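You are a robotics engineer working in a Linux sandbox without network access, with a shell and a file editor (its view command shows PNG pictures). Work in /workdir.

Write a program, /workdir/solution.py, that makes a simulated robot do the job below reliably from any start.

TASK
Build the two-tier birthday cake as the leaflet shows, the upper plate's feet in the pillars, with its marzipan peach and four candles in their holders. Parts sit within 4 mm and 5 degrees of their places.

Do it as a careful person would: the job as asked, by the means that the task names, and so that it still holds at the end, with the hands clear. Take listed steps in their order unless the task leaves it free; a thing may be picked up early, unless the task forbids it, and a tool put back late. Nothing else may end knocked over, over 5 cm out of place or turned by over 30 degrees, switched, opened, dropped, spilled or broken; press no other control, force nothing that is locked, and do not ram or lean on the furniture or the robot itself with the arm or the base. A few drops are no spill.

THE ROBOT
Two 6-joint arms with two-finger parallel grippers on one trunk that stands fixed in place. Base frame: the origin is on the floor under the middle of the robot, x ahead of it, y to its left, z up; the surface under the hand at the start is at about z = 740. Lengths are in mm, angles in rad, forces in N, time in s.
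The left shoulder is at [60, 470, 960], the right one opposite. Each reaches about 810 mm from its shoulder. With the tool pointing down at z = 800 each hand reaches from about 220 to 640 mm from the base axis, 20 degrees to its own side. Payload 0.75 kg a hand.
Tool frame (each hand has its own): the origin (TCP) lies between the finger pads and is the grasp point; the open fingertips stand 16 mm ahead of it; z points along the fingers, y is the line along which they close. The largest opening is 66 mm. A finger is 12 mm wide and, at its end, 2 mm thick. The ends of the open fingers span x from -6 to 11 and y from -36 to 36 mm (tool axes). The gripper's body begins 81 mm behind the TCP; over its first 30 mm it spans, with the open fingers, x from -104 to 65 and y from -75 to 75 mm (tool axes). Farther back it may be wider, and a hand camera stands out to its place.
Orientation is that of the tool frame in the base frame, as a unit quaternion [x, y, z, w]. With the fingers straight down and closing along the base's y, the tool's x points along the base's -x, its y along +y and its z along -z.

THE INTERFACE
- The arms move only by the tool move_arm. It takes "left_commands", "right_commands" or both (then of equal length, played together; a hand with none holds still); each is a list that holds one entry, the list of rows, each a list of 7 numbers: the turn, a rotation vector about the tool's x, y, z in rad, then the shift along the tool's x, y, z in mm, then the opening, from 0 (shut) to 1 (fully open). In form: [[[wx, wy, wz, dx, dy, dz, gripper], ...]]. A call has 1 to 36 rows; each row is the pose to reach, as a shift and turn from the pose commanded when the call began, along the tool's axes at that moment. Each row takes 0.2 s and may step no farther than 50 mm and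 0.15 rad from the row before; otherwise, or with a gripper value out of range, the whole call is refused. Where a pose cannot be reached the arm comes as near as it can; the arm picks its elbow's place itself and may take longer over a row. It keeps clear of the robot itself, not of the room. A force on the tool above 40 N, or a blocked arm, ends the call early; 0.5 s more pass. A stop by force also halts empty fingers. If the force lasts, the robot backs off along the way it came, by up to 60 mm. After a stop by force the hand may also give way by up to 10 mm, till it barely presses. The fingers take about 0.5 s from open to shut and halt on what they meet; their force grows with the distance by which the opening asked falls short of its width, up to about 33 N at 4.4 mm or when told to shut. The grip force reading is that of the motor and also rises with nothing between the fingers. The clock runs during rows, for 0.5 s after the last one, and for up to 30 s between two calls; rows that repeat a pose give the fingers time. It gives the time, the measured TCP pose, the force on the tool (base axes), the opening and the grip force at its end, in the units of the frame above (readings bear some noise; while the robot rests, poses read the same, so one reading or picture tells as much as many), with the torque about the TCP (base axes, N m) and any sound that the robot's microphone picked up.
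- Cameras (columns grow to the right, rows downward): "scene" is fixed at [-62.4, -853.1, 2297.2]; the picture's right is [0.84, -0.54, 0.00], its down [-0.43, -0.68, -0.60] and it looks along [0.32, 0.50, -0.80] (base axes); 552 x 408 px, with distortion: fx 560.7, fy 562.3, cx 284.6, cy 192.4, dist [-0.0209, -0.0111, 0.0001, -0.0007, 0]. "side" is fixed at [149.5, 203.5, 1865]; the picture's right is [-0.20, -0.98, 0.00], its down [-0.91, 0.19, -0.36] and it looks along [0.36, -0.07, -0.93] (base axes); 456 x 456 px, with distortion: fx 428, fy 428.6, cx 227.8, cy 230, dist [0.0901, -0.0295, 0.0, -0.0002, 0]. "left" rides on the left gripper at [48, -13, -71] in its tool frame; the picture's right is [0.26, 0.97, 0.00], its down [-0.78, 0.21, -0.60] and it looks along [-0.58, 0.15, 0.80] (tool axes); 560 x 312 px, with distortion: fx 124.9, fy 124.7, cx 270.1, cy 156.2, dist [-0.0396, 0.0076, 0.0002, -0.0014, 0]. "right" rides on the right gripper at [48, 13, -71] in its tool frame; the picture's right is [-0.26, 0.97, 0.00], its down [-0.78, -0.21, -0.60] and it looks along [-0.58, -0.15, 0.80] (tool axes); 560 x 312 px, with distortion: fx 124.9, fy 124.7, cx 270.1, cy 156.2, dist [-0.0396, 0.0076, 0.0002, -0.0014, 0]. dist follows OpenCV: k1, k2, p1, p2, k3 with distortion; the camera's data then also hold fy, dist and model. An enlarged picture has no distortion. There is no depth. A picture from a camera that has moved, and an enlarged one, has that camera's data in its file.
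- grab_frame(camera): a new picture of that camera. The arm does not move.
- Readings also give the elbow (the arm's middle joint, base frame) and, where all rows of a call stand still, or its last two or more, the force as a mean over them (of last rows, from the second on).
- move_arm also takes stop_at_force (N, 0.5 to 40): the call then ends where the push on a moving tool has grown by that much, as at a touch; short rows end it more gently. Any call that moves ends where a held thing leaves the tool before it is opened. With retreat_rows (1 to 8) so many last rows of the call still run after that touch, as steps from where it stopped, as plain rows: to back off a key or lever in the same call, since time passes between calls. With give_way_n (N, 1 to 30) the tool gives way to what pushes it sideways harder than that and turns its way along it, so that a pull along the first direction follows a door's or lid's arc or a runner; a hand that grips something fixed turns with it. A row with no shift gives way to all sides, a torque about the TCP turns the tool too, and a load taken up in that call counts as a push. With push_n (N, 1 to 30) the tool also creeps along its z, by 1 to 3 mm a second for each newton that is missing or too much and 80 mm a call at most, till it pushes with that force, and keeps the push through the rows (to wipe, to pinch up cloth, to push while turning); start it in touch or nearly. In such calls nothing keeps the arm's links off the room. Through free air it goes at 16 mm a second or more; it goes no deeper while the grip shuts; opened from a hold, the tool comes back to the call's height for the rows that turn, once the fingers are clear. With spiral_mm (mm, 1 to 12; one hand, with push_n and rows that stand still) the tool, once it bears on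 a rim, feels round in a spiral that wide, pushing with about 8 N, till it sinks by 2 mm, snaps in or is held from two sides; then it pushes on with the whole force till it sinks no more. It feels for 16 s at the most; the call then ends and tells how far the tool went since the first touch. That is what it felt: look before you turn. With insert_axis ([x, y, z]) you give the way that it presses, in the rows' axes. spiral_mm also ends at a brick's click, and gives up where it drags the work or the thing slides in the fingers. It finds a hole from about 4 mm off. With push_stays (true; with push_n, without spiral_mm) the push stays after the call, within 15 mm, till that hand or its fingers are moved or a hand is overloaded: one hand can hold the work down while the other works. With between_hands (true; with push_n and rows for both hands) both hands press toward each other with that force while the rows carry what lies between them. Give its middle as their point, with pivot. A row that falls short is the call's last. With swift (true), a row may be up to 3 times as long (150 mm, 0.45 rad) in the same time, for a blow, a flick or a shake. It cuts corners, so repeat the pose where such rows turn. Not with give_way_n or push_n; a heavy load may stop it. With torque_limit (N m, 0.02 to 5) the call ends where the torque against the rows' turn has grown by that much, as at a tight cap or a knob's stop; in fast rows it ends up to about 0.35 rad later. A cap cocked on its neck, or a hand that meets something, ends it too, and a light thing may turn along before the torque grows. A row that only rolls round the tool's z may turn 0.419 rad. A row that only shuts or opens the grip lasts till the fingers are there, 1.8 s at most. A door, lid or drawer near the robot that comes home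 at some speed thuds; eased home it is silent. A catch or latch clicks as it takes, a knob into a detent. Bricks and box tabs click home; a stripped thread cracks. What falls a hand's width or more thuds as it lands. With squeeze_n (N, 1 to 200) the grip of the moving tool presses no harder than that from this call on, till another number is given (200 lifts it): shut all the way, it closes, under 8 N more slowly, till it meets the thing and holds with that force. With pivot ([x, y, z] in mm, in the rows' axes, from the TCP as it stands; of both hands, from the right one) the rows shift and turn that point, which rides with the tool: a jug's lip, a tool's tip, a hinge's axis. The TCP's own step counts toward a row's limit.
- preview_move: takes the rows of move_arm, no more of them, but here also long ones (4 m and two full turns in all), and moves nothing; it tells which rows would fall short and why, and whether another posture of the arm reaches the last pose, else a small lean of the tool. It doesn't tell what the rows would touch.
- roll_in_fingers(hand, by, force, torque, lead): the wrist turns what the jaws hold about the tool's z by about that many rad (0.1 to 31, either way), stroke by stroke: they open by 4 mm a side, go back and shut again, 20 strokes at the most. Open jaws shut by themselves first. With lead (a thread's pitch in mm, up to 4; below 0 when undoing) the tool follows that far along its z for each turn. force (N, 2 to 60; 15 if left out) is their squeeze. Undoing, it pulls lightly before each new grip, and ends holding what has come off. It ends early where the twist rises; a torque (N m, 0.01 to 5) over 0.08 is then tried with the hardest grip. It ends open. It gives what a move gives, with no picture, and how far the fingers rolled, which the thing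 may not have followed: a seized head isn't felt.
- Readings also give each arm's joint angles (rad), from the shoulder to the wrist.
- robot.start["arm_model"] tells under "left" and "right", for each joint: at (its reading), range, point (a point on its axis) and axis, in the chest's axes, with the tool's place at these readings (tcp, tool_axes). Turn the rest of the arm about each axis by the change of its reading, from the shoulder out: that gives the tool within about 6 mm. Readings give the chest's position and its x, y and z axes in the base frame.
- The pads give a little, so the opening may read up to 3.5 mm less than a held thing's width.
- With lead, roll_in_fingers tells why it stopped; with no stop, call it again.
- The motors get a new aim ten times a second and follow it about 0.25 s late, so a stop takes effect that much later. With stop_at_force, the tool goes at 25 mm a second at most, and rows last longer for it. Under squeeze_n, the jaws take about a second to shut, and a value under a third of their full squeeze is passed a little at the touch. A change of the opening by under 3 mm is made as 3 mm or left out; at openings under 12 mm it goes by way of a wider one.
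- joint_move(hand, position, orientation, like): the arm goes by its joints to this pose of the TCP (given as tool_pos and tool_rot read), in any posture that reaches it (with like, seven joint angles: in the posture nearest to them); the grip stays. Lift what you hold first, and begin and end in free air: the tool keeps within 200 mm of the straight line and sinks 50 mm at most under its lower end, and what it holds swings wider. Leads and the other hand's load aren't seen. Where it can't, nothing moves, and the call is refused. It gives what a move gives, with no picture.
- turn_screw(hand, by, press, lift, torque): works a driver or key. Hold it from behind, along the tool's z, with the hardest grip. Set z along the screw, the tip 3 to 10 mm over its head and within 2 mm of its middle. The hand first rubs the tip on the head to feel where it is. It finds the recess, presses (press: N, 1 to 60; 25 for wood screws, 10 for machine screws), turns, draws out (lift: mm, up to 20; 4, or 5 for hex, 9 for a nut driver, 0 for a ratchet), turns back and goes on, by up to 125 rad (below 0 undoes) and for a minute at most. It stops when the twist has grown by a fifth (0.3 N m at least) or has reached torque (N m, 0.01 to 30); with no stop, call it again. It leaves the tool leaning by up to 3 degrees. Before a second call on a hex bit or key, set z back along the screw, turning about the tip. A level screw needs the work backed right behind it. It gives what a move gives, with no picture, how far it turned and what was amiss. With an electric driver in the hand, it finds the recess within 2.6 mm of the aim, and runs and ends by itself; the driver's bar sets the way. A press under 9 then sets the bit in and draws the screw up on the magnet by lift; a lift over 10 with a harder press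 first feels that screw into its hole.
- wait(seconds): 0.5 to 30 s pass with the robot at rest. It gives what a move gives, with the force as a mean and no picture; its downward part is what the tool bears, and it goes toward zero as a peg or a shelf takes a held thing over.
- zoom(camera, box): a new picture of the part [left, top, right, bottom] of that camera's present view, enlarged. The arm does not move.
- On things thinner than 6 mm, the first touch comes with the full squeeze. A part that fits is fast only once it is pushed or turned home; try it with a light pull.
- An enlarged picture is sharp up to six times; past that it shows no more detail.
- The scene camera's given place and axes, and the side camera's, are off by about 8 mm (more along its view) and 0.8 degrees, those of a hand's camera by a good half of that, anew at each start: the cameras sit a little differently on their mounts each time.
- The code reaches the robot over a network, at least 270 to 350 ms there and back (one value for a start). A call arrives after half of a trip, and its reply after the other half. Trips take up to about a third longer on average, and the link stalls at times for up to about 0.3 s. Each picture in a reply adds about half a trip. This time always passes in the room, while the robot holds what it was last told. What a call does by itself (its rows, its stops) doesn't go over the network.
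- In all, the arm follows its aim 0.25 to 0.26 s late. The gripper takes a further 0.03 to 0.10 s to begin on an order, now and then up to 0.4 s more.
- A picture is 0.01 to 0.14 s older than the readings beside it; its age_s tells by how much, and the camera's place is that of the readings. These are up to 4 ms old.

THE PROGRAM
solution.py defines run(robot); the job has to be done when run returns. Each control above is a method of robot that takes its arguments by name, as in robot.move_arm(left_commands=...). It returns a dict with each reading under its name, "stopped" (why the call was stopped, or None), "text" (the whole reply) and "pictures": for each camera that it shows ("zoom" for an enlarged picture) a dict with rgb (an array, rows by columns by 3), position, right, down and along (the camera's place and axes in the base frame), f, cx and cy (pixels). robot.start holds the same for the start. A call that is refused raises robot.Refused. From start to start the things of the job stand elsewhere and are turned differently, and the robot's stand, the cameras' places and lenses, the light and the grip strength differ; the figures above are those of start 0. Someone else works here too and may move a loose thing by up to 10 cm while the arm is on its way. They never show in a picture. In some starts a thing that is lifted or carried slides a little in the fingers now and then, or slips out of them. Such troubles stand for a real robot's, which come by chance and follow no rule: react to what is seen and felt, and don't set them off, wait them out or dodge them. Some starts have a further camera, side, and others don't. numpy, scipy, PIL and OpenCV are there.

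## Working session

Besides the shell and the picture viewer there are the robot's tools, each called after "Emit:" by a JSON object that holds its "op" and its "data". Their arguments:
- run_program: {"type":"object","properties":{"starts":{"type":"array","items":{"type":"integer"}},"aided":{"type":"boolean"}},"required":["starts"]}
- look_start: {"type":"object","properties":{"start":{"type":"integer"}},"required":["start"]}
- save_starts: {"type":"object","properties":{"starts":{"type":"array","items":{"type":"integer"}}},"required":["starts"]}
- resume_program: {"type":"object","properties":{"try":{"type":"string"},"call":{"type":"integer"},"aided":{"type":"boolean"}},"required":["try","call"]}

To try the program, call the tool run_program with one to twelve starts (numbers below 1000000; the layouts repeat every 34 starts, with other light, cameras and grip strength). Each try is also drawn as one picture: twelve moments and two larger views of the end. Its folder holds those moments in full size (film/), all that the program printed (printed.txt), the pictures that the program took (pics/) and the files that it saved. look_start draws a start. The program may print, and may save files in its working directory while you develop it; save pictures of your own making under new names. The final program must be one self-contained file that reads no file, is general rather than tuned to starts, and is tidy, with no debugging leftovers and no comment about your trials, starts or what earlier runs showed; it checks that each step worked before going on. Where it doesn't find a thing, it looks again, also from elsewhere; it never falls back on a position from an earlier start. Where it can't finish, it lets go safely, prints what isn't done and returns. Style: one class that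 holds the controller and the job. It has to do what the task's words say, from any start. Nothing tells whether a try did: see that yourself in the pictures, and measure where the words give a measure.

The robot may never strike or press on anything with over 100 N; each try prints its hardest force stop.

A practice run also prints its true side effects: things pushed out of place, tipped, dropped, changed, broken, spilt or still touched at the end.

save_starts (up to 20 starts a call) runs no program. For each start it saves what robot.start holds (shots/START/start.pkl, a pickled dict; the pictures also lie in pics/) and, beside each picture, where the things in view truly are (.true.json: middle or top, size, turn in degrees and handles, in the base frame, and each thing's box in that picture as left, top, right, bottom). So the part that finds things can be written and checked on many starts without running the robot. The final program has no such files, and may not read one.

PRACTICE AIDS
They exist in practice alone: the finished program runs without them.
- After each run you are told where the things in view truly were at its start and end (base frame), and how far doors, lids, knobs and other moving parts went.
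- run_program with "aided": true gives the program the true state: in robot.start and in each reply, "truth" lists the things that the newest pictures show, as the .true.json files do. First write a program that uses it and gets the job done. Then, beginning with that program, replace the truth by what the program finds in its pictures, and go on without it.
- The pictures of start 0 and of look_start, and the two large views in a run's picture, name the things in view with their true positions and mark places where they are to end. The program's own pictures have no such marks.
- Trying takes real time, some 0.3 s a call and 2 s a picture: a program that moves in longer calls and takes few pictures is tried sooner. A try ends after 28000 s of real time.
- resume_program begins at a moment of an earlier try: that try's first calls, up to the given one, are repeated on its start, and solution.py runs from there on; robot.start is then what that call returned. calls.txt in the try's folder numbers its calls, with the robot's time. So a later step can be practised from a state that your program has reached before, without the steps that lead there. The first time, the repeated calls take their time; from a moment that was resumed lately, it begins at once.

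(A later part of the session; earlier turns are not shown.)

Emit:
{"op": "run_program", "data": {"starts": [58,62,54,63]}}

```text
start 58: the program ran to its end; ended at 1472 s after 1193 calls; force stops 0; side effects: none; picture: runs/043_start58/film.png
truly, at the start (base frame, mm): cake pillar middle [519.0, 247.0, 803.0], turned -97.0 degrees; cake pillar middle [513.0, 197.0, 803.0], turned -97.0 degrees; cake pillar middle [569.0, 241.0, 803.0], turned -97.0 degrees; cake pillar middle [562.0, 191.0, 803.0], turned -97.0 degrees; small cake middle [632.0, 410.0, 804.0], turned -125.0 degrees; candle holder middle [462.0, -387.0, 747.0], turned 16.0 degrees; birthday candle middle [505.0, -163.0, 776.0], turned -90.0 degrees; candle holder middle [355.0, -209.0, 748.0], turned -114.0 degrees; birthday candle middle [505.0, -208.0, 776.0], turned -90.0 degrees; candle holder middle [568.0, -336.0, 748.0], turned 75.0 degrees; birthday candle middle [504.0, -253.0, 776.0], turned -90.0 degrees; candle holder middle [536.0, -352.0, 748.0], turned 29.0 degrees; birthday candle middle [504.0, -298.0, 776.0], turned -90.0 degrees; marzipan peach middle [527.0, -485.0, 749.0], turned -21.0 degrees; candle block middle [479.0, -250.0, 753.0], turned -90.0 degrees; large cake middle [529.0, 30.0, 781.0], turned -90.0 degrees
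truly, at the end (base frame, mm): cake pillar middle [571.0, -12.0, 815.0], turned -13.0 degrees; cake pillar middle [571.0, 73.0, 815.0], turned -85.0 degrees; cake pillar middle [486.0, 73.0, 815.0], turned 12.0 degrees; cake pillar middle [486.0, -12.0, 815.0], turned -171.0 degrees; small cake middle [528.0, 31.0, 891.0], turned -180.0 degrees; candle holder middle [528.0, 1.0, 917.0], turned -146.0 degrees; birthday candle middle [559.0, 31.0, 952.0], turned -62.0 degrees; candle holder middle [559.0, 31.0, 917.0], turned 141.0 degrees; birthday candle middle [528.0, 1.0, 952.0], turned -70.0 degrees; candle holder middle [528.0, 62.0, 917.0], turned 3.0 degrees; birthday candle middle [528.0, 62.0, 952.0], turned -51.0 degrees; candle holder middle [496.0, 31.0, 917.0], turned 84.0 degrees; birthday candle middle [496.0, 31.0, 952.0], turned -179.0 degrees; marzipan peach middle [528.0, 31.0, 923.0], turned -52.0 degrees; candle block middle [480.0, -249.0, 753.0], turned -90.0 degrees; pillar block middle [541.0, 219.0, 760.0], turned -97.0 degrees
The cake is built.

start 62: the program ran to its end; ended at 1907 s after 1434 calls; force stops 0; side effects: none; picture: runs/043_start62/film.png
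truly, at the start (base frame, mm): cake pillar middle [527.0, 266.0, 803.0], turned -95.0 degrees; cake pillar middle [523.0, 217.0, 803.0], turned -95.0 degrees; cake pillar middle [577.0, 262.0, 803.0], turned -95.0 degrees; cake pillar middle [573.0, 213.0, 803.0], turned -95.0 degrees; small cake middle [632.0, 412.0, 804.0], turned -118.0 degrees; candle holder middle [417.0, -126.0, 748.0], turned 0.0 degrees; birthday candle middle [585.0, -202.0, 776.0], turned -100.0 degrees; candle holder middle [601.0, -112.0, 748.0], turned 102.0 degrees; birthday candle middle [577.0, -246.0, 776.0], turned -100.0 degrees; candle holder middle [655.0, -270.0, 748.0], turned -86.0 degrees; birthday candle middle [569.0, -290.0, 776.0], turned -100.0 degrees; candle holder middle [402.0, -235.0, 748.0], turned 111.0 degrees; birthday candle middle [561.0, -334.0, 776.0], turned -100.0 degrees; marzipan peach middle [472.0, -362.0, 761.0], turned 86.0 degrees; pillar block middle [550.0, 240.0, 760.0], turned -95.0 degrees; peach wedge middle [523.0, -755.0, 751.0], turned 0.0 degrees
truly, at the end (base frame, mm): cake pillar middle [622.0, 73.0, 815.0], turned -52.0 degrees; cake pillar middle [537.0, 72.0, 815.0], turned -79.0 degrees; cake pillar middle [621.0, -13.0, 815.0], turned -47.0 degrees; cake pillar middle [536.0, -12.0, 815.0], turned -62.0 degrees; small cake middle [579.0, 30.0, 891.0], turned -90.0 degrees; candle holder middle [610.0, 30.0, 917.0], turned 39.0 degrees; birthday candle middle [610.0, 30.0, 952.0], turned -38.0 degrees; candle holder middle [548.0, 30.0, 917.0], turned -168.0 degrees; birthday candle middle [580.0, -2.0, 952.0], turned -66.0 degrees; candle holder middle [579.0, 61.0, 917.0], turned 7.0 degrees; birthday candle middle [579.0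, 61.0, 952.0], turned -43.0 degrees; candle holder middle [580.0, -2.0, 917.0], turned 158.0 degrees; birthday candle middle [548.0, 30.0, 952.0], turned -56.0 degrees; marzipan peach middle [579.0, 29.0, 923.0], turned -43.0 degrees; candle block middle [546.0, -283.0, 753.0], turned -101.0 degrees; pillar block middle [552.0, 240.0, 760.0], turned -94.0 degrees
#652 v113 SETBACK RuntimeError('the right arm cannot follow the line') ['fill', 'insert', 'glide']
 #1107 v166 SETBACK RuntimeError('the holder does not lie as it did') ['fill', 'fetch', 'pick']
 The cake is built.

start 54: the program ran to its end; ended at 1770 s after 1476 calls; force stops 0; side effects: none; picture: runs/043_start54/film.png
truly, at the start (base frame, mm): cake pillar middle [428.0, 344.0, 803.0], turned -117.0 degrees; cake pillar middle [405.0, 300.0, 803.0], turned -117.0 degrees; cake pillar middle [472.0, 321.0, 803.0], turned -117.0 degrees; cake pillar middle [449.0, 277.0, 803.0], turned -117.0 degrees; small cake middle [635.0, 451.0, 804.0], turned -58.0 degrees; candle holder middle [603.0, -272.0, 748.0], turned 136.0 degrees; birthday candle middle [509.0, -113.0, 776.0], turned -90.0 degrees; candle holder middle [556.0, -157.0, 748.0], turned 124.0 degrees; birthday candle middle [509.0, -158.0, 776.0], turned -90.0 degrees; candle holder middle [410.0, -287.0, 747.0], turned 175.0 degrees; birthday candle middle [509.0, -203.0, 776.0], turned -90.0 degrees; candle holder middle [386.0, -240.0, 748.0], turned -21.0 degrees; birthday candle middle [509.0, -248.0, 776.0], turned -90.0 degrees; marzipan peach middle [419.0, -223.0, 761.0], turned -27.0 degrees; large cake middle [529.0, 80.0, 781.0], turned -90.0 degrees; pillar block middle [439.0, 311.0, 760.0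], turned -117.0 degrees
truly, at the end (base frame, mm): cake pillar middle [571.0, 123.0, 815.0], turned -83.0 degrees; cake pillar middle [486.0, 38.0, 815.0], turned -75.0 degrees; cake pillar middle [571.0, 38.0, 815.0], turned -86.0 degrees; cake pillar middle [486.0, 123.0, 815.0], turned -128.0 degrees; small cake middle [529.0, 81.0, 891.0], turned -90.0 degrees; candle holder middle [529.0, 111.0, 917.0], turned -30.0 degrees; birthday candle middle [529.0, 50.0, 952.0], turned -70.0 degrees; candle holder middle [499.0, 81.0, 917.0], turned 56.0 degrees; birthday candle middle [560.0, 81.0, 952.0], turned -72.0 degrees; candle holder middle [529.0, 50.0, 917.0], turned -56.0 degrees; birthday candle middle [529.0, 111.0, 952.0], turned -48.0 degrees; candle holder middle [560.0, 81.0, 917.0], turned 25.0 degrees; birthday candle middle [498.0, 81.0, 952.0], turned -50.0 degrees; marzipan peach middle [529.0, 81.0, 923.0], turned -53.0 degrees; pillar block middle [437.0, 312.0, 760.0], turned -117.0 degrees; candle block middle [484.0, -201.0, 753.0], turned -90.0 degrees
#533 v101 SETBACK RuntimeError('the large cake is not where it was') ['stack', 'lower_plate', 'track']
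 #1170 v185 SETBACK RuntimeError('the candle does not go into its seat') ['fill', 'insert']
 #1219 v193 SETBACK RuntimeError('the candle does not go into its seat') ['fill', 'insert']
 The cake is built.

start 63: the program ran to its end; ended at 1827 s after 1411 calls; force stops 3, the hardest at 40 N; side effects: none; picture: runs/043_start63/film.png
truly, at the start (base frame, mm): cake pillar middle [438.0, 316.0, 803.0], turned -108.0 degrees; cake pillar middle [422.0, 268.0, 803.0], turned -108.0 degrees; cake pillar middle [485.0, 300.0, 803.0], turned -108.0 degrees; cake pillar middle [470.0, 253.0, 803.0], turned -108.0 degrees; small cake middle [566.0, 465.0, 804.0], turned -113.0 degrees; candle holder middle [416.0, -358.0, 748.0], turned 127.0 degrees; birthday candle middle [520.0, -157.0, 776.0], turned -89.0 degrees; candle holder middle [465.0, -369.0, 747.0], turned -71.0 degrees; birthday candle middle [520.0, -202.0, 776.0], turned -89.0 degrees; candle holder middle [366.0, 28.0, 748.0], turned 70.0 degrees; birthday candle middle [521.0, -247.0, 776.0], turned -89.0 degrees; candle holder middle [384.0, -303.0, 748.0], turned -47.0 degrees; birthday candle middle [521.0, -292.0, 776.0], turned -89.0 degrees; marzipan peach middle [598.0, -393.0, 749.0], turned 129.0 degrees; pillar block middle [454.0, 284.0, 760.0], turned -108.0 degrees; candle block middle [496.0, -245.0, 753.0], turned -89.0 degrees
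truly, at the end (base frame, mm): cake pillar middle [572.0, 37.0, 815.0], turned -72.0 degrees; cake pillar middle [572.0, 122.0, 815.0], turned 4.0 degrees; cake pillar middle [487.0, 122.0, 815.0], turned -135.0 degrees; cake pillar middle [487.0, 37.0, 815.0], turned -163.0 degrees; small cake middle [529.0, 78.0, 891.0], turned -90.0 degrees; candle holder middle [529.0, 109.0, 917.0], turned 21.0 degrees; birthday candle middle [561.0, 78.0, 952.0], turned -12.0 degrees; candle holder middle [498.0, 78.0, 917.0], turned 130.0 degrees; birthday candle middle [529.0, 47.0, 952.0], turned -54.0 degrees; candle holder middle [561.0, 78.0, 917.0], turned -19.0 degrees; birthday candle middle [529.0, 109.0, 952.0], turned -48.0 degrees; candle holder middle [529.0, 47.0, 917.0], turned 177.0 degrees; birthday candle middle [497.0, 78.0, 952.0], turned -51.0 degrees; marzipan peach middle [529.0, 78.0, 923.0], turned 127.0 degrees; pillar block middle [452.0, 284.0, 760.0], turned -109.0 degrees; candle block middle [495.0, -246.0, 753.0], turned -89.0 degrees
#489 v95 SETBACK RuntimeError('the pillar does not go into its seat') ['fill', 'insert']
 #1276 v199 SETBACK RuntimeError('the candle does not go into its seat') ['fill', 'insert']
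 The cake is built.
```

```bash
cd /workdir && ls && wc -l src/*.py && cat build.py mk.py lg.sh && grep -n STOP runs/043_start63/log.txt
```

```text
__pycache__
base.py
build.py
cake.py
cal1.py
cal2.pkl
cal2.py
cal3.py
cal4.py
dev.py
e1.py
e2.py
e3.py
e4.py
e5.py
ed.py
fits.py
kin.py
lg.sh
mk.py
mont.py
off.py
pics
pv.py
runs
shots
show.py
sim.py
solution.py
src
src_040
src_041
start0
summ.py
summ.txt
t1.py
t2.py
t3.py
t4.py
t5.py
t6.py
t_plate.py
t_plate2.py
truth.py
v.png
v1.png
  227 src/10_geometry.py
  136 src/20_vision.py
  127 src/25_outline.py
  116 src/30_solids.py
  141 src/35_things.py
  212 src/40_motion.py
  313 src/50_survey.py
  241 src/60_parts.py
  150 src/70_plate.py
   62 src/80_job.py
 1725 total
import glob,sys
t=''.join(open(f).read() for f in sorted(glob.glob('/workdir/src/*.py')))
open('/workdir/cake.py','w').write(t)
compile(t,'cake.py','exec')
import sys
st=repr(sys.argv[1]+'.pkl') if sys.argv[1]!='-' else 'None';extra=sys.argv[3] if len(sys.argv)>3 else 's.go()'
open('/workdir/solution.py','w').write(f'''import sys,os,contextlib; sys.path.insert(0,'/workdir')
from dev import *
def run(robot):
    with contextlib.redirect_stdout(open('log.txt','w')):
        s=Dev(robot,{st});s.budget={sys.argv[2]};{extra}
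    print(*[l for l in open('log.txt') if 'SETBACK' in l or 'Error' in l or 'built' in l or 'Not in' in l])
''')
#!/bin/bash
# lg.sh RUN FROM TO [grep -v pattern]
awk -v a=$2 -v b=$3 '{n=$1;sub("#","",n); if(n+0>=a && n+0<=b) print}' runs/$1/log.txt | grep -v "split\|MARK${4:+\\|$4}" | sed 's/RuntimeError//; s/ v[0-9]* / /; s/  */ /g' | cut -c1-140
111:  #600 STOP stopped in row 3 (left hand): the held thing left the tool; the commanded pose is now the measured one
119:  #620 STOP stopped in row 3 (left hand): the held thing left the tool; the commanded pose is now the measured one
170:  #866 STOP stopped (right hand): the force on the tool passed its limit at 40 N (the readings are from after the stop); t
171:  #867 STOP stopped (right hand): the force on the tool passed its limit at 40 N (the readings are from after the stop); t
208:  #1042 STOP stopped (right hand): the force on the tool passed its limit at 40 N (the readings are from after the stop); t
```

```bash
cd /workdir && cat src/10_geometry.py src/40_motion.py
```

```text
"""Builds the two-tier birthday cake of the leaflet.

Lengths are in mm and angles in rad. Poses are 4 x 4 matrices in the base frame.
"""
import itertools
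from types import SimpleNamespace as Record

import cv2
import numpy as np
from scipy import ndimage
from scipy.optimize import least_squares
from scipy.sparse.csgraph import dijkstra
from scipy.spatial.transform import Rotation

UP = np.array([0.0, 0.0, 1.0])
TABLE = 740.0

# The arms. The third of the seven joint readings is a dummy.
JOINTS = [0, 1, 3, 4, 5, 6]
UPPER_ARM, FOREARM, HAND, ELBOW_BEND = 305.85, 300.0, 199.7, 0.196
FINGERTIP, PAD_MIDDLE, WIDEST = 15.3, 3.3, 66.0
CAMERA = np.array([48.0, 12.7, -71.0])
LEVERS = np.array([600.0, 600.0, 450.0, 200.0, 220.0, 120.0])  # how far a turn of each joint moves the hand
AMPLE = 25.0  # more room than this is not reckoned
SPARE = 9.0  # how much wider than a part the fingers open to take it
STANDOFF, LIFT = 40.0, 48.0  # how far behind and above a grasp the free air begins
THERE, BEHIND, ABOVE = range(3)
TIER = 49.0  # from the plate's underside to the top of the small cake
CLASP, GENTLE = 45.0, 8  # opening and greatest squeeze with which that tier is held
OVER_RIM, AT_RIM = (90, LIFT, 22, WIDEST), (90, -7, 22, WIDEST)  # where the hand comes to the plate; see under_plate
FRICTION = np.array([3.2, 20.0, 7.5, 4.0, 5.0, 4.0]) / 1000
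SCATTER = np.array([0.7, 0.7, 1.2, 2.0, 2.0, 2.5]) / 1000
SOFTNESS = np.array([0.0, 47.5, 19.0, 45.0, 45.0, 0.0]) / 1e6
# Expected size of an arm's errors: joint offsets, sag, shift and tilt of its foot, camera mount.
ARM_SPREAD = np.r_[0.01, 0.01, 0.01, 0.04, 0.05, 0.07, 0.01, 0.01, [8.0] * 3, 0.004, 0.004, [7.0] * 3, [0.007] * 3]


def ring(radius, count, first=0.0, height=0.0):
    """Points spaced evenly on a level circle."""
    angle = first + 2 * np.pi * np.arange(count) / count
    return np.c_[radius * np.cos(angle), radius * np.sin(angle), np.full(count, height)]


# Things that are known by the holes in their top; the origin of each is the middle of that top.
HOLES = {
    "large cake": Record(points=ring(60, 4, np.pi / 4), radius=7.7, top=822.0, size=75),
    "small cake": Record(points=np.vstack([ring(31, 4), np.zeros(3)]), radius=3.9, top=833.0, size=45),
}


# ---------------------------------------------------------------- geometry

def norm(v):
    return np.sqrt(np.einsum("...i,...i", v, v))


def unit(v):
    v = np.asarray(v, float)
    return v / np.maximum(norm(v), 1e-12)[..., None]


def turn(axis, angle):
    """Rotation matrices about the x, y or z axis (0, 1, 2)."""
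    i, j = (axis + 1) % 3, (axis + 2) % 3
    matrix = np.zeros(np.shape(angle) + (3, 3))
    matrix[..., axis, axis] = 1
    matrix[..., i, i] = matrix[..., j, j] = np.cos(angle)
    matrix[..., j, i] = np.sin(angle)
    matrix[..., i, j] = -np.sin(angle)
    return matrix


def spin(vector):
    return cv2.Rodrigues(np.asarray(vector, float))[0]


def spin_of(matrix):
    return Rotation.from_matrix(matrix).as_rotvec()


def swing(a, b):
    """The smallest rotation that takes direction a to direction b."""
    axis = np.cross(a, b)
    return spin(unit(axis if norm(axis) > 1e-9 else across(a)[0]) * angle_between(a, b))


def angle_between(a, b):
    return np.arctan2(norm(np.cross(a, b)), np.sum(np.multiply(a, b), axis=-1))


def across(axis):
    """Two unit vectors that are square to the axis and to each other."""
    first = unit(np.cross(UP if abs(axis[2]) < 0.95 else [0.0, 1.0, 0.0], axis))
    return np.array([first, np.cross(axis, first)])


def pose(rotation, position):
    matrix = np.zeros(np.broadcast_shapes(np.shape(rotation)[:-2], np.shape(position)[:-1]) + (4, 4))
    matrix[..., :3, :3], matrix[..., :3, 3], matrix[..., 3, 3] = rotation, position, 1
    return matrix


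def shifted(frame, shift):
    return pose(frame[..., :3, :3], frame[..., :3, 3] + shift)


def nudged(frame, change):
    """The frame shifted by change[:3] and turned about its origin by change[3:]."""
    return pose(spin(change[3:]) @ frame[:3, :3], frame[:3, 3] + change[:3])


def backed(tool, distance):
    """The tool pose drawn back along the fingers."""
    return shifted(tool, -distance * tool[..., :3, 2])


def outward(frame, points):
    """Points of a frame in the frame around it."""
    points = np.asarray(points, float)
    if points.ndim == 1:
        return frame[..., :3, :3] @ points + frame[..., :3, 3]
    return points @ np.swapaxes(frame[..., :3, :3], -1, -2) + frame[..., None, :3, 3]


def inward(frame, points):
    """Points of the surrounding frame in the given one."""
    return (np.asarray(points, float) - frame[:3, 3]) @ frame[:3, :3]


def difference(goal, frame):
    """Shift and turn that lead from the frame to the goal."""
    return np.r_[goal[:3, 3] - frame[:3, 3], spin_of(goal[:3, :3] @ frame[:3, :3].T)]


def attitude(heading, slope, roll=0.0):
    """Tool axes for fingers that point along the heading and down by the slope."""
    return turn(2, heading) @ turn(1, np.pi / 2 + slope) @ turn(2, roll)


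def upright(direction):
    """Axes whose z has that direction."""
    return turn(2, bearing(direction)) @ turn(1, np.arccos(np.clip(direction[..., 2], -1, 1)))


def wrap(angle, period=2 * np.pi):
    return (angle + period / 2) % period - period / 2


def bearing(vector):
    return np.arctan2(vector[..., 1], vector[..., 0])


def turned_like(frame, other, period):
    """Of the level poses that differ from the frame by whole periods of turn, the one most like the other."""
    askew = bearing(other[:3, 0]) - bearing(frame[:3, 0])
    return frame @ pose(turn(2, askew - wrap(askew, period)), np.zeros(3))


def grid(*values):
    """Every combination of the values, as one flat array for each."""
    return [axis.ravel() for axis in np.meshgrid(*values, indexing="ij")]


# ---------------------------------------------------------------- arm kinematics

def links(arm, q):
    """Elbow, wrist and tool pose of the ideal arm."""
    waist = turn(2, arm.side * q[..., 0])
    elbow = arm.shoulder + UPPER_ARM * (waist @ turn(1, q[..., 1] + ELBOW_BEND))[..., 2]
    forearm = waist @ turn(1, q[..., 1] + q[..., 2])
    wrist = elbow + FOREARM * forearm[..., 2]
    axes = forearm @ turn(2, arm.side * q[..., 3]) @ turn(1, q[..., 4]) @ turn(2, arm.side * q[..., 5])
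    return elbow, wrist, pose(axes, wrist + HAND * axes[..., 2])


def joint_error(arm, q, errors):
    """How far the links stand from their motors: fixed offsets and sag under their own weight."""
    elbow, wrist, tool = links(arm, q)
    near = norm((elbow - arm.shoulder)[..., :2])
    far = norm(((wrist + tool[..., :3, 3]) / 2 - arm.shoulder)[..., :2])
    error = np.zeros_like(q) + errors[:6]
    error[..., 1] += errors[6] * ((far + 0.6 * near) / 600 - 1)
    error[..., 2] += errors[7] * ((far - near) / 350 - 1)
    return error


def droop(arm, q):
    """How far a command has to lie from the motor angles q for the soft joints to carry the arm."""
    _, wrist, tool = links(arm, q + np.vstack([np.zeros(6), 1e-3 * np.eye(6)]))
    height = (wrist[:, 2] + tool[:, 2, 3]) / 2
    return SOFTNESS * (height[1:] - height[0]) / 1e-3


def footing(arm, errors):
    tilt = spin([errors[11], errors[12], 0])
    return pose(tilt, arm.shoulder - tilt @ arm.shoulder + errors[8:11])


def tool_pose(arm, q, errors=None):
    """Where the tool truly is at the motor angles q."""
    errors = arm.errors if errors is None else errors
    return footing(arm, errors) @ links(arm, q + joint_error(arm, q, errors))[2]


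def posture(arm, tool, bend=1):
    """Motor angles for a true pose of the tool, the wrist bent down (1) or up (-1); NaN where out of reach."""
    tool = np.linalg.inv(footing(arm, arm.errors)) @ tool
    wrist = tool[..., :3, 3] - HAND * tool[..., :3, 2] - arm.shoulder
    fold = (norm(wrist) ** 2 - UPPER_ARM ** 2 - FOREARM ** 2) / (2 * UPPER_ARM * FOREARM)
    fold = np.where(np.abs(fold) < 1, np.arccos(np.clip(fold, -1, 1)), np.nan)
    lean = (np.arctan2(norm(wrist[..., :2]), wrist[..., 2])
            - np.arctan2(FOREARM * np.sin(fold), UPPER_ARM + FOREARM * np.cos(fold)))
    rest = np.swapaxes(turn(2, bearing(wrist)) @ turn(1, lean + fold), -1, -2) @ tool[..., :3, :3]
    q = np.stack([arm.side * bearing(wrist), lean - ELBOW_BEND, fold + ELBOW_BEND,
                  arm.side * np.arctan2(bend * rest[..., 1, 2], bend * rest[..., 0, 2]),
                  bend * np.arccos(np.clip(rest[..., 2, 2], -1, 1)),
                  arm.side * np.arctan2(bend * rest[..., 2, 1], -bend * rest[..., 2, 0])], axis=-1)
    return q - joint_error(arm, q, arm.errors)


def ease(arm, q):
    """How far a posture is from the joints' ends, a straight elbow and a straight wrist; below 0 is too near."""
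    room = np.minimum(q - arm.lowest, arm.highest - q).min(axis=-1) - 0.07
    room = np.minimum(room, np.minimum(q[..., 2] - 0.45, np.abs(q[..., 4]) - 0.2))
    return np.nan_to_num(room, nan=-1.0)


class CakeBuilder:
    """Controls the robot and builds the cake. A step that goes wrong raises RuntimeError and is tried anew."""

    def __init__(self, robot):
        self.robot = robot
        self.reading = robot.start
        self.random = np.random.default_rng(0)
        self.lenses = {name: as_view(name, picture, stated_pose(picture))
                       for name, picture in robot.start["pictures"].items()}
        self.arms = {name: self.new_arm(name, side) for name, side in (("left", -1), ("right", 1))}
        self.places = {name: pose(np.eye(3), TABLE * UP) for name in ("table", "stand", "unknown")}
        self.parts = [Record(kind=kind, pose=None, sure=False, seat=None, slot=slot)
                      for kind in PARTS for slot in range(len(PARTS[kind].seats))]

    def new_arm(self, name, side):
        model = self.robot.start["arm_model"][name]
        lowest, highest = np.array(model["range"])[JOINTS].T
        tool, camera = self.read_pose(name), self.lenses[name].pose
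        mount = pose(tool[:3, :3].T @ camera[:3, :3], CAMERA * [1, side, 1])
        return Record(name=name, side=side, lowest=lowest, highest=highest,
                      shoulder=np.add(model["point"][1], np.round(self.reading["chest position"])),
                      mount=mount, camera_shift=(camera - tool @ mount)[:3, 3],
                      errors=np.zeros(len(ARM_SPREAD)), bias=np.zeros(6), friction=FRICTION.copy(),
                      command=np.array(model["at"])[JOINTS], opening=WIDEST, load=None, way_out=None)

    # ------------------------------------------------------------ readings

    def read_pose(self, name):
        return pose(Rotation.from_quat(self.reading[name + "_tool_rot"]).as_matrix(), self.reading[name + "_tool_pos"])

    def joints(self, arm, picture=None):
        """Motor angles: the coarse joint readings, refined by the read pose of the tool or by that of a picture."""
        q = np.array(self.reading[arm.name + "_joint angles"])[JOINTS]
        read, weight = self.read_pose(arm.name), np.r_[[4.0] * 3, [900.0] * 3]
        if picture is not None:
            read, weight = shifted(stated_pose(picture), -arm.camera_shift) @ np.linalg.inv(arm.mount), 8 * weight
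        frames = links(arm, q + np.vstack([np.zeros(6), 1e-4 * np.eye(6)]))[2]
        slope = np.array([difference(frame, frames[0]) * weight / 1e-4 for frame in frames[1:]]).T
        miss = difference(read, frames[0]) * weight
        return q + np.linalg.solve(slope.T @ slope + np.eye(6) / 0.0006 ** 2, slope.T @ miss)

    def tool(self, arm):
        return tool_pose(arm, self.joints(arm))

    def gap(self, arm):
        return self.reading[arm.name + "_finger_gap"]

    def other(self, arm):
        return self.arms["left" if arm.name == "right" else "right"]

    def nearest_arm(self, point):
        return min(self.arms.values(), key=lambda arm: norm(point - arm.shoulder))

    def carrier(self):
        """The arm that holds something, if any."""
        return next((arm for arm in self.arms.values() if arm.load), None)

    def solids(self, *without):
        """All that stands about, but for the named things and the given parts."""
        things = [(name, frame) for name, frame in self.places.items() if name not in without]
        things += [(part.kind, part.pose) for part in self.parts
                   if part.pose is not None and not any(part is left for left in without)]
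        return [solid for name, frame in things for solid in placed(frame, SOLIDS[name])]

    def neighbour(self, arm):
        """The other arm as an obstacle."""
        other = self.other(arm)
        return arm_solids(other, self.joints(other), self.gap(other))

    # ------------------------------------------------------------ motion

    def lead(self, arm, q, way):
        """The command that brings the joints to q against their friction and weight."""
        return q + droop(arm, q) + arm.bias + way * arm.friction

    def send(self, arm, command, splits=3):
        """Commands motor angles. A move that is refused is tried in halves."""
        frame = links(arm, command)[2]
        try:
            self.reading = self.robot.joint_move(hand=arm.name, position=frame[:3, 3].tolist(),
                                                 orientation=Rotation.from_matrix(frame[:3, :3]).as_quat().tolist(),
                                                 like=np.insert(command, 2, 0.0).tolist())
        except self.robot.Refused as refusal:
            if not splits:
                raise RuntimeError(f"the {arm.name} arm would not move: {refusal}") from refusal
            for goal in ((arm.command + command) / 2, command):
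                self.send(arm, goal, splits - 1)
        arm.command = command

    def step(self, arm, q, learn=True):
        """A short, exact move. Takes up the joints' slack first, and learns from where they come to rest."""
        start = self.joints(arm)
        way = np.clip((q - start) / SCATTER, -1, 1)
        taut = self.lead(arm, start, 0.7 * way)
        if np.max((taut - arm.command) * way) > 0.008:
            self.send(arm, taut)
        self.send(arm, self.lead(arm, q, way))
        if learn and not self.reading["stopped"]:
            miss = np.clip(q - self.joints(arm), -0.012, 0.012)
            arm.bias += 0.4 * miss
            arm.friction = np.clip(arm.friction + 0.1 * miss * way, 0.6 * FRICTION, 1.5 * FRICTION)

    def relax(self, arm):
        """Takes the strain off the joints, so that the arm stays where it is."""
        self.send(arm, self.lead(arm, self.joints(arm), 0.0))

    def glide(self, arm, goal, stride=15.0, within=np.inf, learn=True):
        """Moves the tool in a straight line, and again where it ends farther off than allowed."""
        start = self.tool(arm)
        change = difference(goal, start)
        count = max(int(max(norm(change[:3]) / stride, norm(change[3:]) / 0.15) + 0.8), 1)
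        path = posture(arm, np.array([nudged(start, change * (k + 1) / count) for k in range(count)]),
                       np.sign(arm.command[4]))
        if ease(arm, path).min() < -0.1 or np.abs(np.diff(np.vstack([self.joints(arm), path]), axis=0)).max() > 0.8:
            raise RuntimeError(f"the {arm.name} arm cannot follow the line")
        for q in path:
            self.step(arm, q, learn)
            self.check_move(arm)
        for _ in range(3):
            if norm((goal - self.tool(arm))[:3, 3] * [1, 1, 0.7]) > within:
                self.step(arm, path[-1], learn)

    def check_move(self, arm):
        if self.reading["stopped"] and "left the tool" not in self.reading["stopped"]:
            raise RuntimeError(self.reading["stopped"])
        if arm.load and not self.holds(arm):
            raise RuntimeError(f"the {arm.load.kind} slipped out of the {arm.name} hand")

    def holds(self, arm):
        return self.gap(arm) > max(arm.load.width - 9, 1.0)

    def travel(self, arm, goal):
        """Moves the arm to a posture, round whatever is in the way."""
        solids, beads = self.solids() + self.neighbour(arm), hand_beads(self.gap(arm))
        if arm.load:
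            beads = np.vstack([beads, load_beads(arm.load)])
        path = route(arm, self.joints(arm), goal, lambda q: clearance(arm, q, beads, solids), self.random)
        if path is None:
            raise RuntimeError(f"the {arm.name} arm has no free way")
        for start, end in zip(path, path[1:]):
            for q in np.linspace(start, end, int(norm((end - start) * LEVERS) / 300) + 2)[1:]:
                self.send(arm, self.lead(arm, q, np.clip((q - self.joints(arm)) / SCATTER, -1, 1)))
                self.check_move(arm)

    def park(self, arm):
        """Takes the arm out of the other one's way, unless it has to keep the small cake level."""
        q = posture(arm, pose(attitude(0.2 * arm.side, 1.1), [350, -400 * arm.side, 1040]))
        if np.abs(q - self.joints(arm)).max() > 0.1 and (not arm.load or arm.load.kind in PARTS):
            self.travel(arm, q)
            self.relax(arm)

    def grip(self, arm, opening, force=200):
        """Moves the fingers while the arm stands still."""
        if opening == arm.opening:
            return
        arm.opening = opening
        rows = [[0, 0, 0, 0, 0, 0, opening / WIDEST]] * 3
        self.reading = self.robot.move_arm(**{arm.name + "_commands": [rows]}, squeeze_n=force)
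        if self.reading["stopped"]:
            self.send(arm, arm.command)

    # ------------------------------------------------------------ cameras

    def camera_pose(self, camera, q=None, errors=None):
        if camera not in self.arms:
            return self.lenses[camera].pose
        arm = self.arms[camera]
        errors = arm.errors if errors is None else errors
        return tool_pose(arm, self.joints(arm) if q is None else q, errors) @ nudged(arm.mount, errors[13:])

    def look(self, camera, point, margin):
        """A new view, enlarged to a margin round the point as far as the camera sees it."""
        lens, frame = self.lenses[camera], self.camera_pose(camera)
        pixels = project(lens, point + margin * ring(1.0, 8)[:, :2] @ across(unit(point - frame[:3, 3])), frame)
        size = np.array(lens.rgb.shape[1::-1])
        pixels = pixels.clip(0, size)
        span = size * np.clip((np.ptp(pixels, axis=0) / size).max(), 1 / 6, 0.9)
        corner = np.clip((pixels.min(axis=0) + pixels.max(axis=0) - span) / 2, 0, size - span)
        picture = self.robot.zoom(camera=camera, box=np.r_[corner, corner + span].tolist())["pictures"]["zoom"]
        q = self.joints(self.arms[camera], picture) if camera in self.arms else None
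        view = as_view(camera, picture, self.camera_pose(camera, q))
        view.joints = q
        return view

    def vantage(self, arm, point, size, distances, slopes, cost=None, others=None):
        """Takes the hand's camera to a place from which a thing of that size is in plain view. The cost of a place
        may depend on the posture, the line of sight and its length; others stands in for the other arm."""
        count, draw = 12000, self.random.uniform
        lines = attitude(bearing(point - arm.shoulder) + draw(-2.2, 2.2, count), draw(*slopes, count))[..., 2]
        aims = unit(np.c_[draw(-0.55, 0.05, count), draw(-0.7, 0.7, count) - 0.15 * arm.side, np.ones(count)])
        lengths = draw(*distances, count)
        axes = upright(lines) @ turn(2, draw(-np.pi, np.pi, count)) @ np.swapaxes(upright(aims), 1, 2)
        eye, lens = arm.mount[:3, 3] + arm.errors[13:16], self.lenses[arm.name]
        q = posture(arm, pose(axes, point - lengths[:, None] * lines - axes @ eye), self.random.choice([-1, 1], count))
        beside = np.arccos((aims @ unit(finger_points(self.gap(arm)) - eye).T).max(axis=1))
        rims = eye + (aims * lengths[:, None])[:, None] + ring(size, 8)
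        good = ((ease(arm, q) > 0.03) & (beside > np.maximum(size / lengths, 0.15))
                & in_picture(lens, project(lens, rims, arm.mount), 8).all(axis=1))
        q, lines, lengths = q[good], lines[good], lengths[good]
        costs = norm((q - self.joints(arm)) * LEVERS) / 1000 + (cost(q, lines, lengths) if cost else 0)
        solids = self.solids() + (self.neighbour(arm) if others is None else others)
        beams = point - (lengths[:, None] * np.linspace(0.1, 0.8, 20))[..., None] * lines[:, None]
        costs += 2 * np.any([distance_from(solid, beams).min(axis=1) < 3
                             for solid in solids if distance_from(solid, point) > 3], axis=0)
        for batch in np.array_split(q[np.argsort(costs)], 12):
            free = batch[clearance(arm, batch, hand_beads(self.gap(arm)), solids) > AMPLE - 5]
            if len(free):
                self.travel(arm, free[0])
                self.relax(arm)
                return
        raise RuntimeError(f"the {arm.name} camera finds no place to look from")
```

```bash
cd /workdir && cat src/60_parts.py src/80_job.py
```

```text
    # ------------------------------------------------------------ planning

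    def seat(self, kind, index):
        """The pose in which a part rests in one of its seats."""
        model = PARTS[kind]
        return pose(np.eye(3), outward(self.places[model.cake], model.seats[index]))

    def free_seats(self, kind):
        """The empty seats for a kind of part, those first that the others would be in the way of."""
        free = set(range(len(PARTS[kind].seats))) - {part.seat for part in self.of_kind(kind)}
        shoulder = self.nearest_arm(self.places["large cake"][:3, 3]).shoulder
        return sorted(free, key=lambda index: -norm(self.seat(kind, index)[:3, 3] - shoulder))

    def holds_for(self, kind, index):
        """All ways for an arm to hold a part, each rated by how well it serves at the seat."""
        model = PARTS[kind]
        frame, ways = shifted(self.seat(kind, index), model.drop * UP), []
        for arm, grip in itertools.product(self.arms.values(), model.grips):
            way = grasps(*grip)
            scores = rate(arm, frame @ way.tools, way.width, model.spare, self.solids("table"))[0]
            way.arm, way.at_seat = arm, scores.max(axis=1)
            ways.append(way)
        return ways

    def best_take(self, part, frame, ways, enough):
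        """The best way to take a part that lies like that. Its worth is over 2 if it also serves at the seat."""
        best = Record(worth=-np.inf, part=part)
        floor = min(TABLE - 2.5, outward(frame, PARTS[part.kind].middle * UP)[2] - 4.5)
        for way in ways:
            scores, postures = rate(way.arm, frame @ way.tools, way.width, SPARE, self.solids("table", part), floor)
            use = np.where(way.at_seat >= enough, 2.5 + way.at_seat + way.liking, way.for_table)
            worth = np.where(scores >= 0, scores + use[:, None], -np.inf)
            choice = np.unravel_index(worth.argmax(), worth.shape)
            if worth[choice] > best.worth:
                best = Record(worth=worth[choice], part=part, arm=way.arm, width=way.width, bite=way.bite,
                              tool=way.tools[choice], postures=postures[choice])
        return best

    def best_put(self, arm, frame):
        """How well the arm can bring its load to a pose, turned about its axis at will, and in which postures."""
        tools = frame @ pose(turn(2, HEADINGS), np.zeros(3)) @ np.linalg.inv(arm.load.pose)
        scores, postures = rate(arm, tools, arm.load.width, PARTS[arm.load.kind].spare, self.solids("table"))
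        return scores.max(), postures[scores.argmax()]

    # ------------------------------------------------------------ handling parts

    def fill(self, kind):
        """Seats all parts of a kind. One that can't be taken as its seat needs it is first laid down another way."""
        relays = 0
        while self.still_to_seat(kind):
            index = self.free_seats(kind)[0]
            ways = self.holds_for(kind, index)
            enough = max(way.at_seat.max(initial=0) for way in ways) * 0.75 ** (relays + 1)
            arm = self.carrier() or self.fetch(kind, ways, enough)
            score, postures = self.best_put(arm, shifted(self.seat(kind, index), PARTS[kind].drop * UP))
            relays = 0 if score >= 0.6 * enough else relays + 1
            if relays > 5:
                raise RuntimeError(f"no hand can bring a {kind} to its seat")
            if relays:
                self.lay_down(arm, ways, enough)
            else:
                self.insert(arm, index, postures)

    def still_to_seat(self, kind):
        """Whether a seat is empty, once all parts that may have moved have been looked for."""
        if not self.carrier():
            self.study_loose_parts()
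            if any(part.pose is None for part in self.of_kind(kind)):
                self.take_stock()
        return bool(self.free_seats(kind))

    def fetch(self, kind, ways, enough):
        """Picks up a loose part of a kind: one on the cake, else the handiest. Returns the arm that holds it."""
        takes = [self.best_take(part, part.pose, ways, enough) for part in self.of_kind(kind)
                 if part.pose is not None and part.seat is None]
        for take in takes:
            take.worth += 9 * (norm(inward(self.places["large cake"], middle_of(take.part))[:2]) < 95)
        take = max(takes, key=lambda option: option.worth, default=None)
        if take is None or take.worth == -np.inf:
            raise RuntimeError(f"no {kind} is within reach")
        self.pick(take)
        return take.arm

    def pick(self, take):
        arm, part, model = take.arm, take.part, PARTS[take.part.kind]
        self.park(self.other(arm))
        self.grip(arm, take.width + SPARE)
        self.travel(arm, take.postures[BEHIND])
        part.sure = False
        view = self.look(arm.name, middle_of(part), 20 + np.ptp(model.ends) / 5)
        frame, shares = self.match(part, [view], part.pose, 3.0, 0.0)
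        if shares[0] < 0.24 or norm((frame - part.pose)[:3, 3]) > (7 if shares[0] > 0.45 else 4):
            raise RuntimeError(f"the {part.kind} does not lie as it did")
        part.pose = frame
        arm.way_out = self.tool(arm)
        self.glide(arm, part.pose @ take.tool, within=0.9)
        self.grip(arm, 0, model.force)
        if not -4 < self.gap(arm) - take.width < 3:
            raise RuntimeError(f"the {arm.name} hand missed the {part.kind}")
        tool = self.tool(arm)
        arm.load = Record(kind=part.kind, part=part, width=take.width, bite=take.bite, tries=0,
                          pose=between_pads(np.linalg.inv(tool) @ part.pose, model.middle))
        part.pose = part.seat = part.slot = None
        arm.way_out = shifted(tool, LIFT * UP)
        self.withdraw(arm)

    def withdraw(self, arm):
        """Leaves a narrow place by the way that was noted on coming there."""
        goal, arm.way_out = arm.way_out, None
        self.glide(arm, goal)

    def release(self, arm, *spares):
        """Lets go of a part, opening by so much in turn, and draws the fingers back from it."""
        load, tool = arm.load, self.tool(arm)
        load.part.pose, load.part.sure, arm.load = tool @ load.pose, False, None
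        for spare in spares:
            self.grip(arm, load.width + spare)
        arm.way_out = backed(tool, STANDOFF)
        self.withdraw(arm)

    def lay_down(self, arm, ways=(), enough=0.0):
        """Lays the load on a free spot of the table, if possible so that it can be taken from there to its seat."""
        load, model = arm.load, PARTS[arm.load.kind]
        tilt = np.clip(model.rest[0], *(np.arccos(-load.pose[2, 2]) + np.array([-0.65, 0.65])))
        height = TABLE + max(model.rest[1], load.bite, *(2 + (model.middle - np.array(model.ends)) * np.cos(tilt))) + 1
        spots = np.c_[self.random.uniform([250, -350], [600, 450], (400, 2)), np.full(400, height)]
        room = distance_to(self.solids("table"), spots)
        spots = spots[np.argsort(np.abs(spots[:, 1]) / 10 - room.clip(0, 60 + np.ptp(model.ends) / 2))[:40]]
        options = []
        for spot, heading in zip(spots, 2.4 * np.arange(len(spots))):
            axes = turn(2, heading) @ turn(1, tilt)
            frame = pose(axes, spot - model.middle * axes[:, 2])
            score, postures = self.best_put(arm, frame)
            if score >= 0:
                options.append((score / 2 + max(self.best_take(load.part, frame, ways, enough).worth, 0), postures))
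            if sum(worth > 4 for worth, _ in options) >= 2:
                break
        if not options:
            raise RuntimeError(f"there is no place to lay the {load.kind} down")
        postures = max(options, key=lambda option: option[0])[1]
        self.park(self.other(arm))
        self.travel(arm, postures[ABOVE])
        arm.way_out = self.tool(arm)
        self.glide(arm, tool_pose(arm, postures[THERE]), within=1.5)
        self.glide(arm, shifted(self.tool(arm), -4 * UP), learn=False)
        self.relax(arm)
        self.release(arm, 3, 20)

    def watch(self, arm, postures, point, size, slopes):
        """Brings the other hand's camera to where it sees the arm at work at a point, from the side."""
        own = self.camera_pose(arm.name, postures[THERE])[:3, 3]
        others = self.neighbour(self.other(arm))
        others += [solid for q in postures for solid in arm_solids(arm, q, self.gap(arm))]

        def sameness(q, lines, lengths):
            return lengths / 200 + 1.5 * np.cos(bearing(lines) - bearing(point - own)) ** 2

        self.grip(self.other(arm), WIDEST)
        self.vantage(self.other(arm), point, size, (100 + size, 400 + size), slopes, sameness, others)

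    def both_views(self, point, margin, trims=(0.0, 0.0)):
        """A view from each hand, its camera's place corrected by its trim."""
        views = [self.look(name, point, margin) for name in self.arms]
        for view, trim in zip(views, trims):
            view.pose = shifted(view.pose, trim)
        return views

    def sight_seat(self, kind, index):
        """Sees with both cameras where a seat is. Returns the trims with which they agree on it."""
        name, place = PARTS[kind].cake, PARTS[kind].seats[index]
        cake, shape = self.places[name], self.cake_outline(name)
        shape = np.repeat(shape, np.where(norm((shape[:, :3] - place)[:, :2]) < 10, 2, 1), axis=0)
        seat, views = outward(cake, place), self.both_views(cake[:3, 3], HOLES[name].size)
        frames, shares = zip(*(fit_outline(shape, [view], cake, [3, 3, 2, 0, 0, 0.015]) for view in views))
        axes, shares = np.array([sight_axes(view, seat) for view in views]), np.ravel(shares)
        misses, weights = np.einsum("vij,vj->vi", axes, outward(np.array(frames), place) - seat), np.array([1.0, 0.3])
        if shares.max() < 0.25:
            raise RuntimeError(f"the {name} is not where it was")
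        for least in (0.25, shares.max()):
            axes[shares < least] = 0
            terms = (axes * weights[:, None] * [1, 1, 0]).reshape(4, 3)
            slide = np.linalg.solve(terms.T @ terms + 0.02 * np.eye(3), terms.T @ (misses * weights).ravel())
            trims = np.einsum("vij,vi->vj", axes, axes @ slide - misses)
            if norm(trims).max() < 3:
                break
        self.move_cake(name, shifted(cake, slide))
        return trims

    def sight_load(self, arm, trims, play):
        """Sees with both cameras how a part sits in the hand. Returns its pose and how plain it is in each view."""
        load, model = arm.load, PARTS[arm.load.kind]
        self.relax(arm)
        point = outward(self.tool(arm) @ load.pose, (np.mean(model.ends) - 3) * UP)
        views = self.both_views(point, np.ptp(model.ends) / 2 + 12, trims)
        tool = tool_pose(arm, next(view.joints for view in views if view.camera == arm.name))
        covers = placed(tool, [ball(12.5, 8.0)]) if model.slender else []
        frame, shares = self.match(load.part, views, tool @ load.pose, play, 0.05 * play, covers)
        return np.linalg.inv(tool) @ frame, shares

    def insert(self, arm, index, postures):
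        """Puts the load into a seat, guided by both cameras."""
        load, part, model = arm.load, arm.load.part, PARTS[arm.load.kind]
        load.tries += 1
        self.park(self.other(arm))
        self.travel(arm, postures[ABOVE])
        self.relax(arm)
        self.watch(arm, postures, self.seat(load.kind, index)[:3, 3] + 20 * UP, HOLES[model.cake].size, (0.45, 0.8))
        trims = self.sight_seat(load.kind, index)
        seat, tip = self.seat(load.kind, index)[:3, 3], model.ends[0] * UP
        if distance_to(self.solids(), seat + (model.middle + 8) * UP) < 5:
            raise RuntimeError(f"something lies in the {load.kind}'s seat")

        def over_seat(height):
            frame = self.tool(arm) @ load.pose
            return pose(swing(frame[:3, 2], UP) @ frame[:3, :3], seat + height * UP) @ np.linalg.inv(load.pose)

        arm.way_out = self.tool(arm)
        for _ in range(3):
            self.glide(arm, over_seat(model.depth + 15))
            held, shares = self.sight_load(arm, trims, 2.0 + 2.0 * load.tries)
            if shares.min() < 0.12 or shares.mean() < 0.22:
                raise RuntimeError(f"the {load.kind} can't be made out in the hand")
            surprise, load.pose = norm(outward(held, tip) - outward(load.pose, tip)), held
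            if surprise < 2:
                break
        for height in (11, 7, 3.5):
            self.glide(arm, over_seat(model.depth + height))
        for height in np.unique(np.maximum(model.depth - np.array([3, 6, 10, 18, 26]), model.drop))[::-1]:
            self.glide(arm, over_seat(height), learn=False)
            if (self.tool(arm) @ load.pose)[2, 3] > seat[2] + height + 5.5:
                break
        held = self.sight_load(arm, trims, 2.5)[0]
        point = tip if model.slender else model.middle * UP
        miss = outward(self.tool(arm) @ held, point) - seat - point
        if miss[2] > model.depth - 3.5 or norm(miss[:2]) > 1.5 + load.tries:
            raise RuntimeError(f"the {load.kind} does not go into its seat")
        self.release(arm, model.spare)
        self.confirm(part, index, self.both_views(seat + model.middle * UP, np.ptp(model.ends) / 2 + 8, trims))
        if part.seat != index:
            raise RuntimeError(f"the {part.kind} is not home in its seat")

    # ------------------------------------------------------------ the job

    def back_off(self):
        """Takes both hands out of narrow places, with what they still hold."""
        for arm in self.arms.values():
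            self.relax(arm)
            if arm.load and not self.holds(arm):
                arm.load = None
            if not arm.load and arm.opening < WIDEST:
                self.grip(arm, min(self.gap(arm) + SPARE, WIDEST))
            if arm.way_out is not None:
                self.withdraw(arm)

    def let_go(self):
        arm = self.carrier()
        if arm:
            (self.lay_down if arm.load.kind in PARTS else self.lower_plate)(arm)

    def undone(self):
        """The things that are not all in place yet, in the leaflet's order."""
        return [kind for kind in STEPS if (self.free_seats(kind) if kind in PARTS else not self.stacked())]

    def work(self):
        """Sees how far the cake has got, does the steps that are left and checks the result."""
        self.back_off()
        if "unknown" in self.places:
            self.survey()
        else:
            self.inspect("large cake" if self.on_riser() else "small cake")
        arm = self.carrier()
        if arm and (arm.load.tries >= 3 or arm.load.kind != self.undone()[0]):
            self.let_go()
        for kind in self.undone():
            if kind in PARTS:
                self.fill(kind)
            else:
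                self.stack()
        self.inspect("small cake")

    def build(self):
        for _ in range(30):
            if self.attempt(self.work) and not self.undone():
                break
        self.attempt(self.back_off)
        self.attempt(self.let_go)
        for arm in self.arms.values():
            self.attempt(self.park, arm)
        print(f"Not in place: {', '.join(self.undone())}." if self.undone() else "The cake is built.")

    def attempt(self, step, *arguments):
        """Runs a step and tells whether it went through."""
        try:
            step(*arguments)
        except (RuntimeError, ValueError, self.robot.Refused) as setback:
            print(f"Setback: {setback}.")
            return False
        return True


def run(robot):
    CakeBuilder(robot).build()
```

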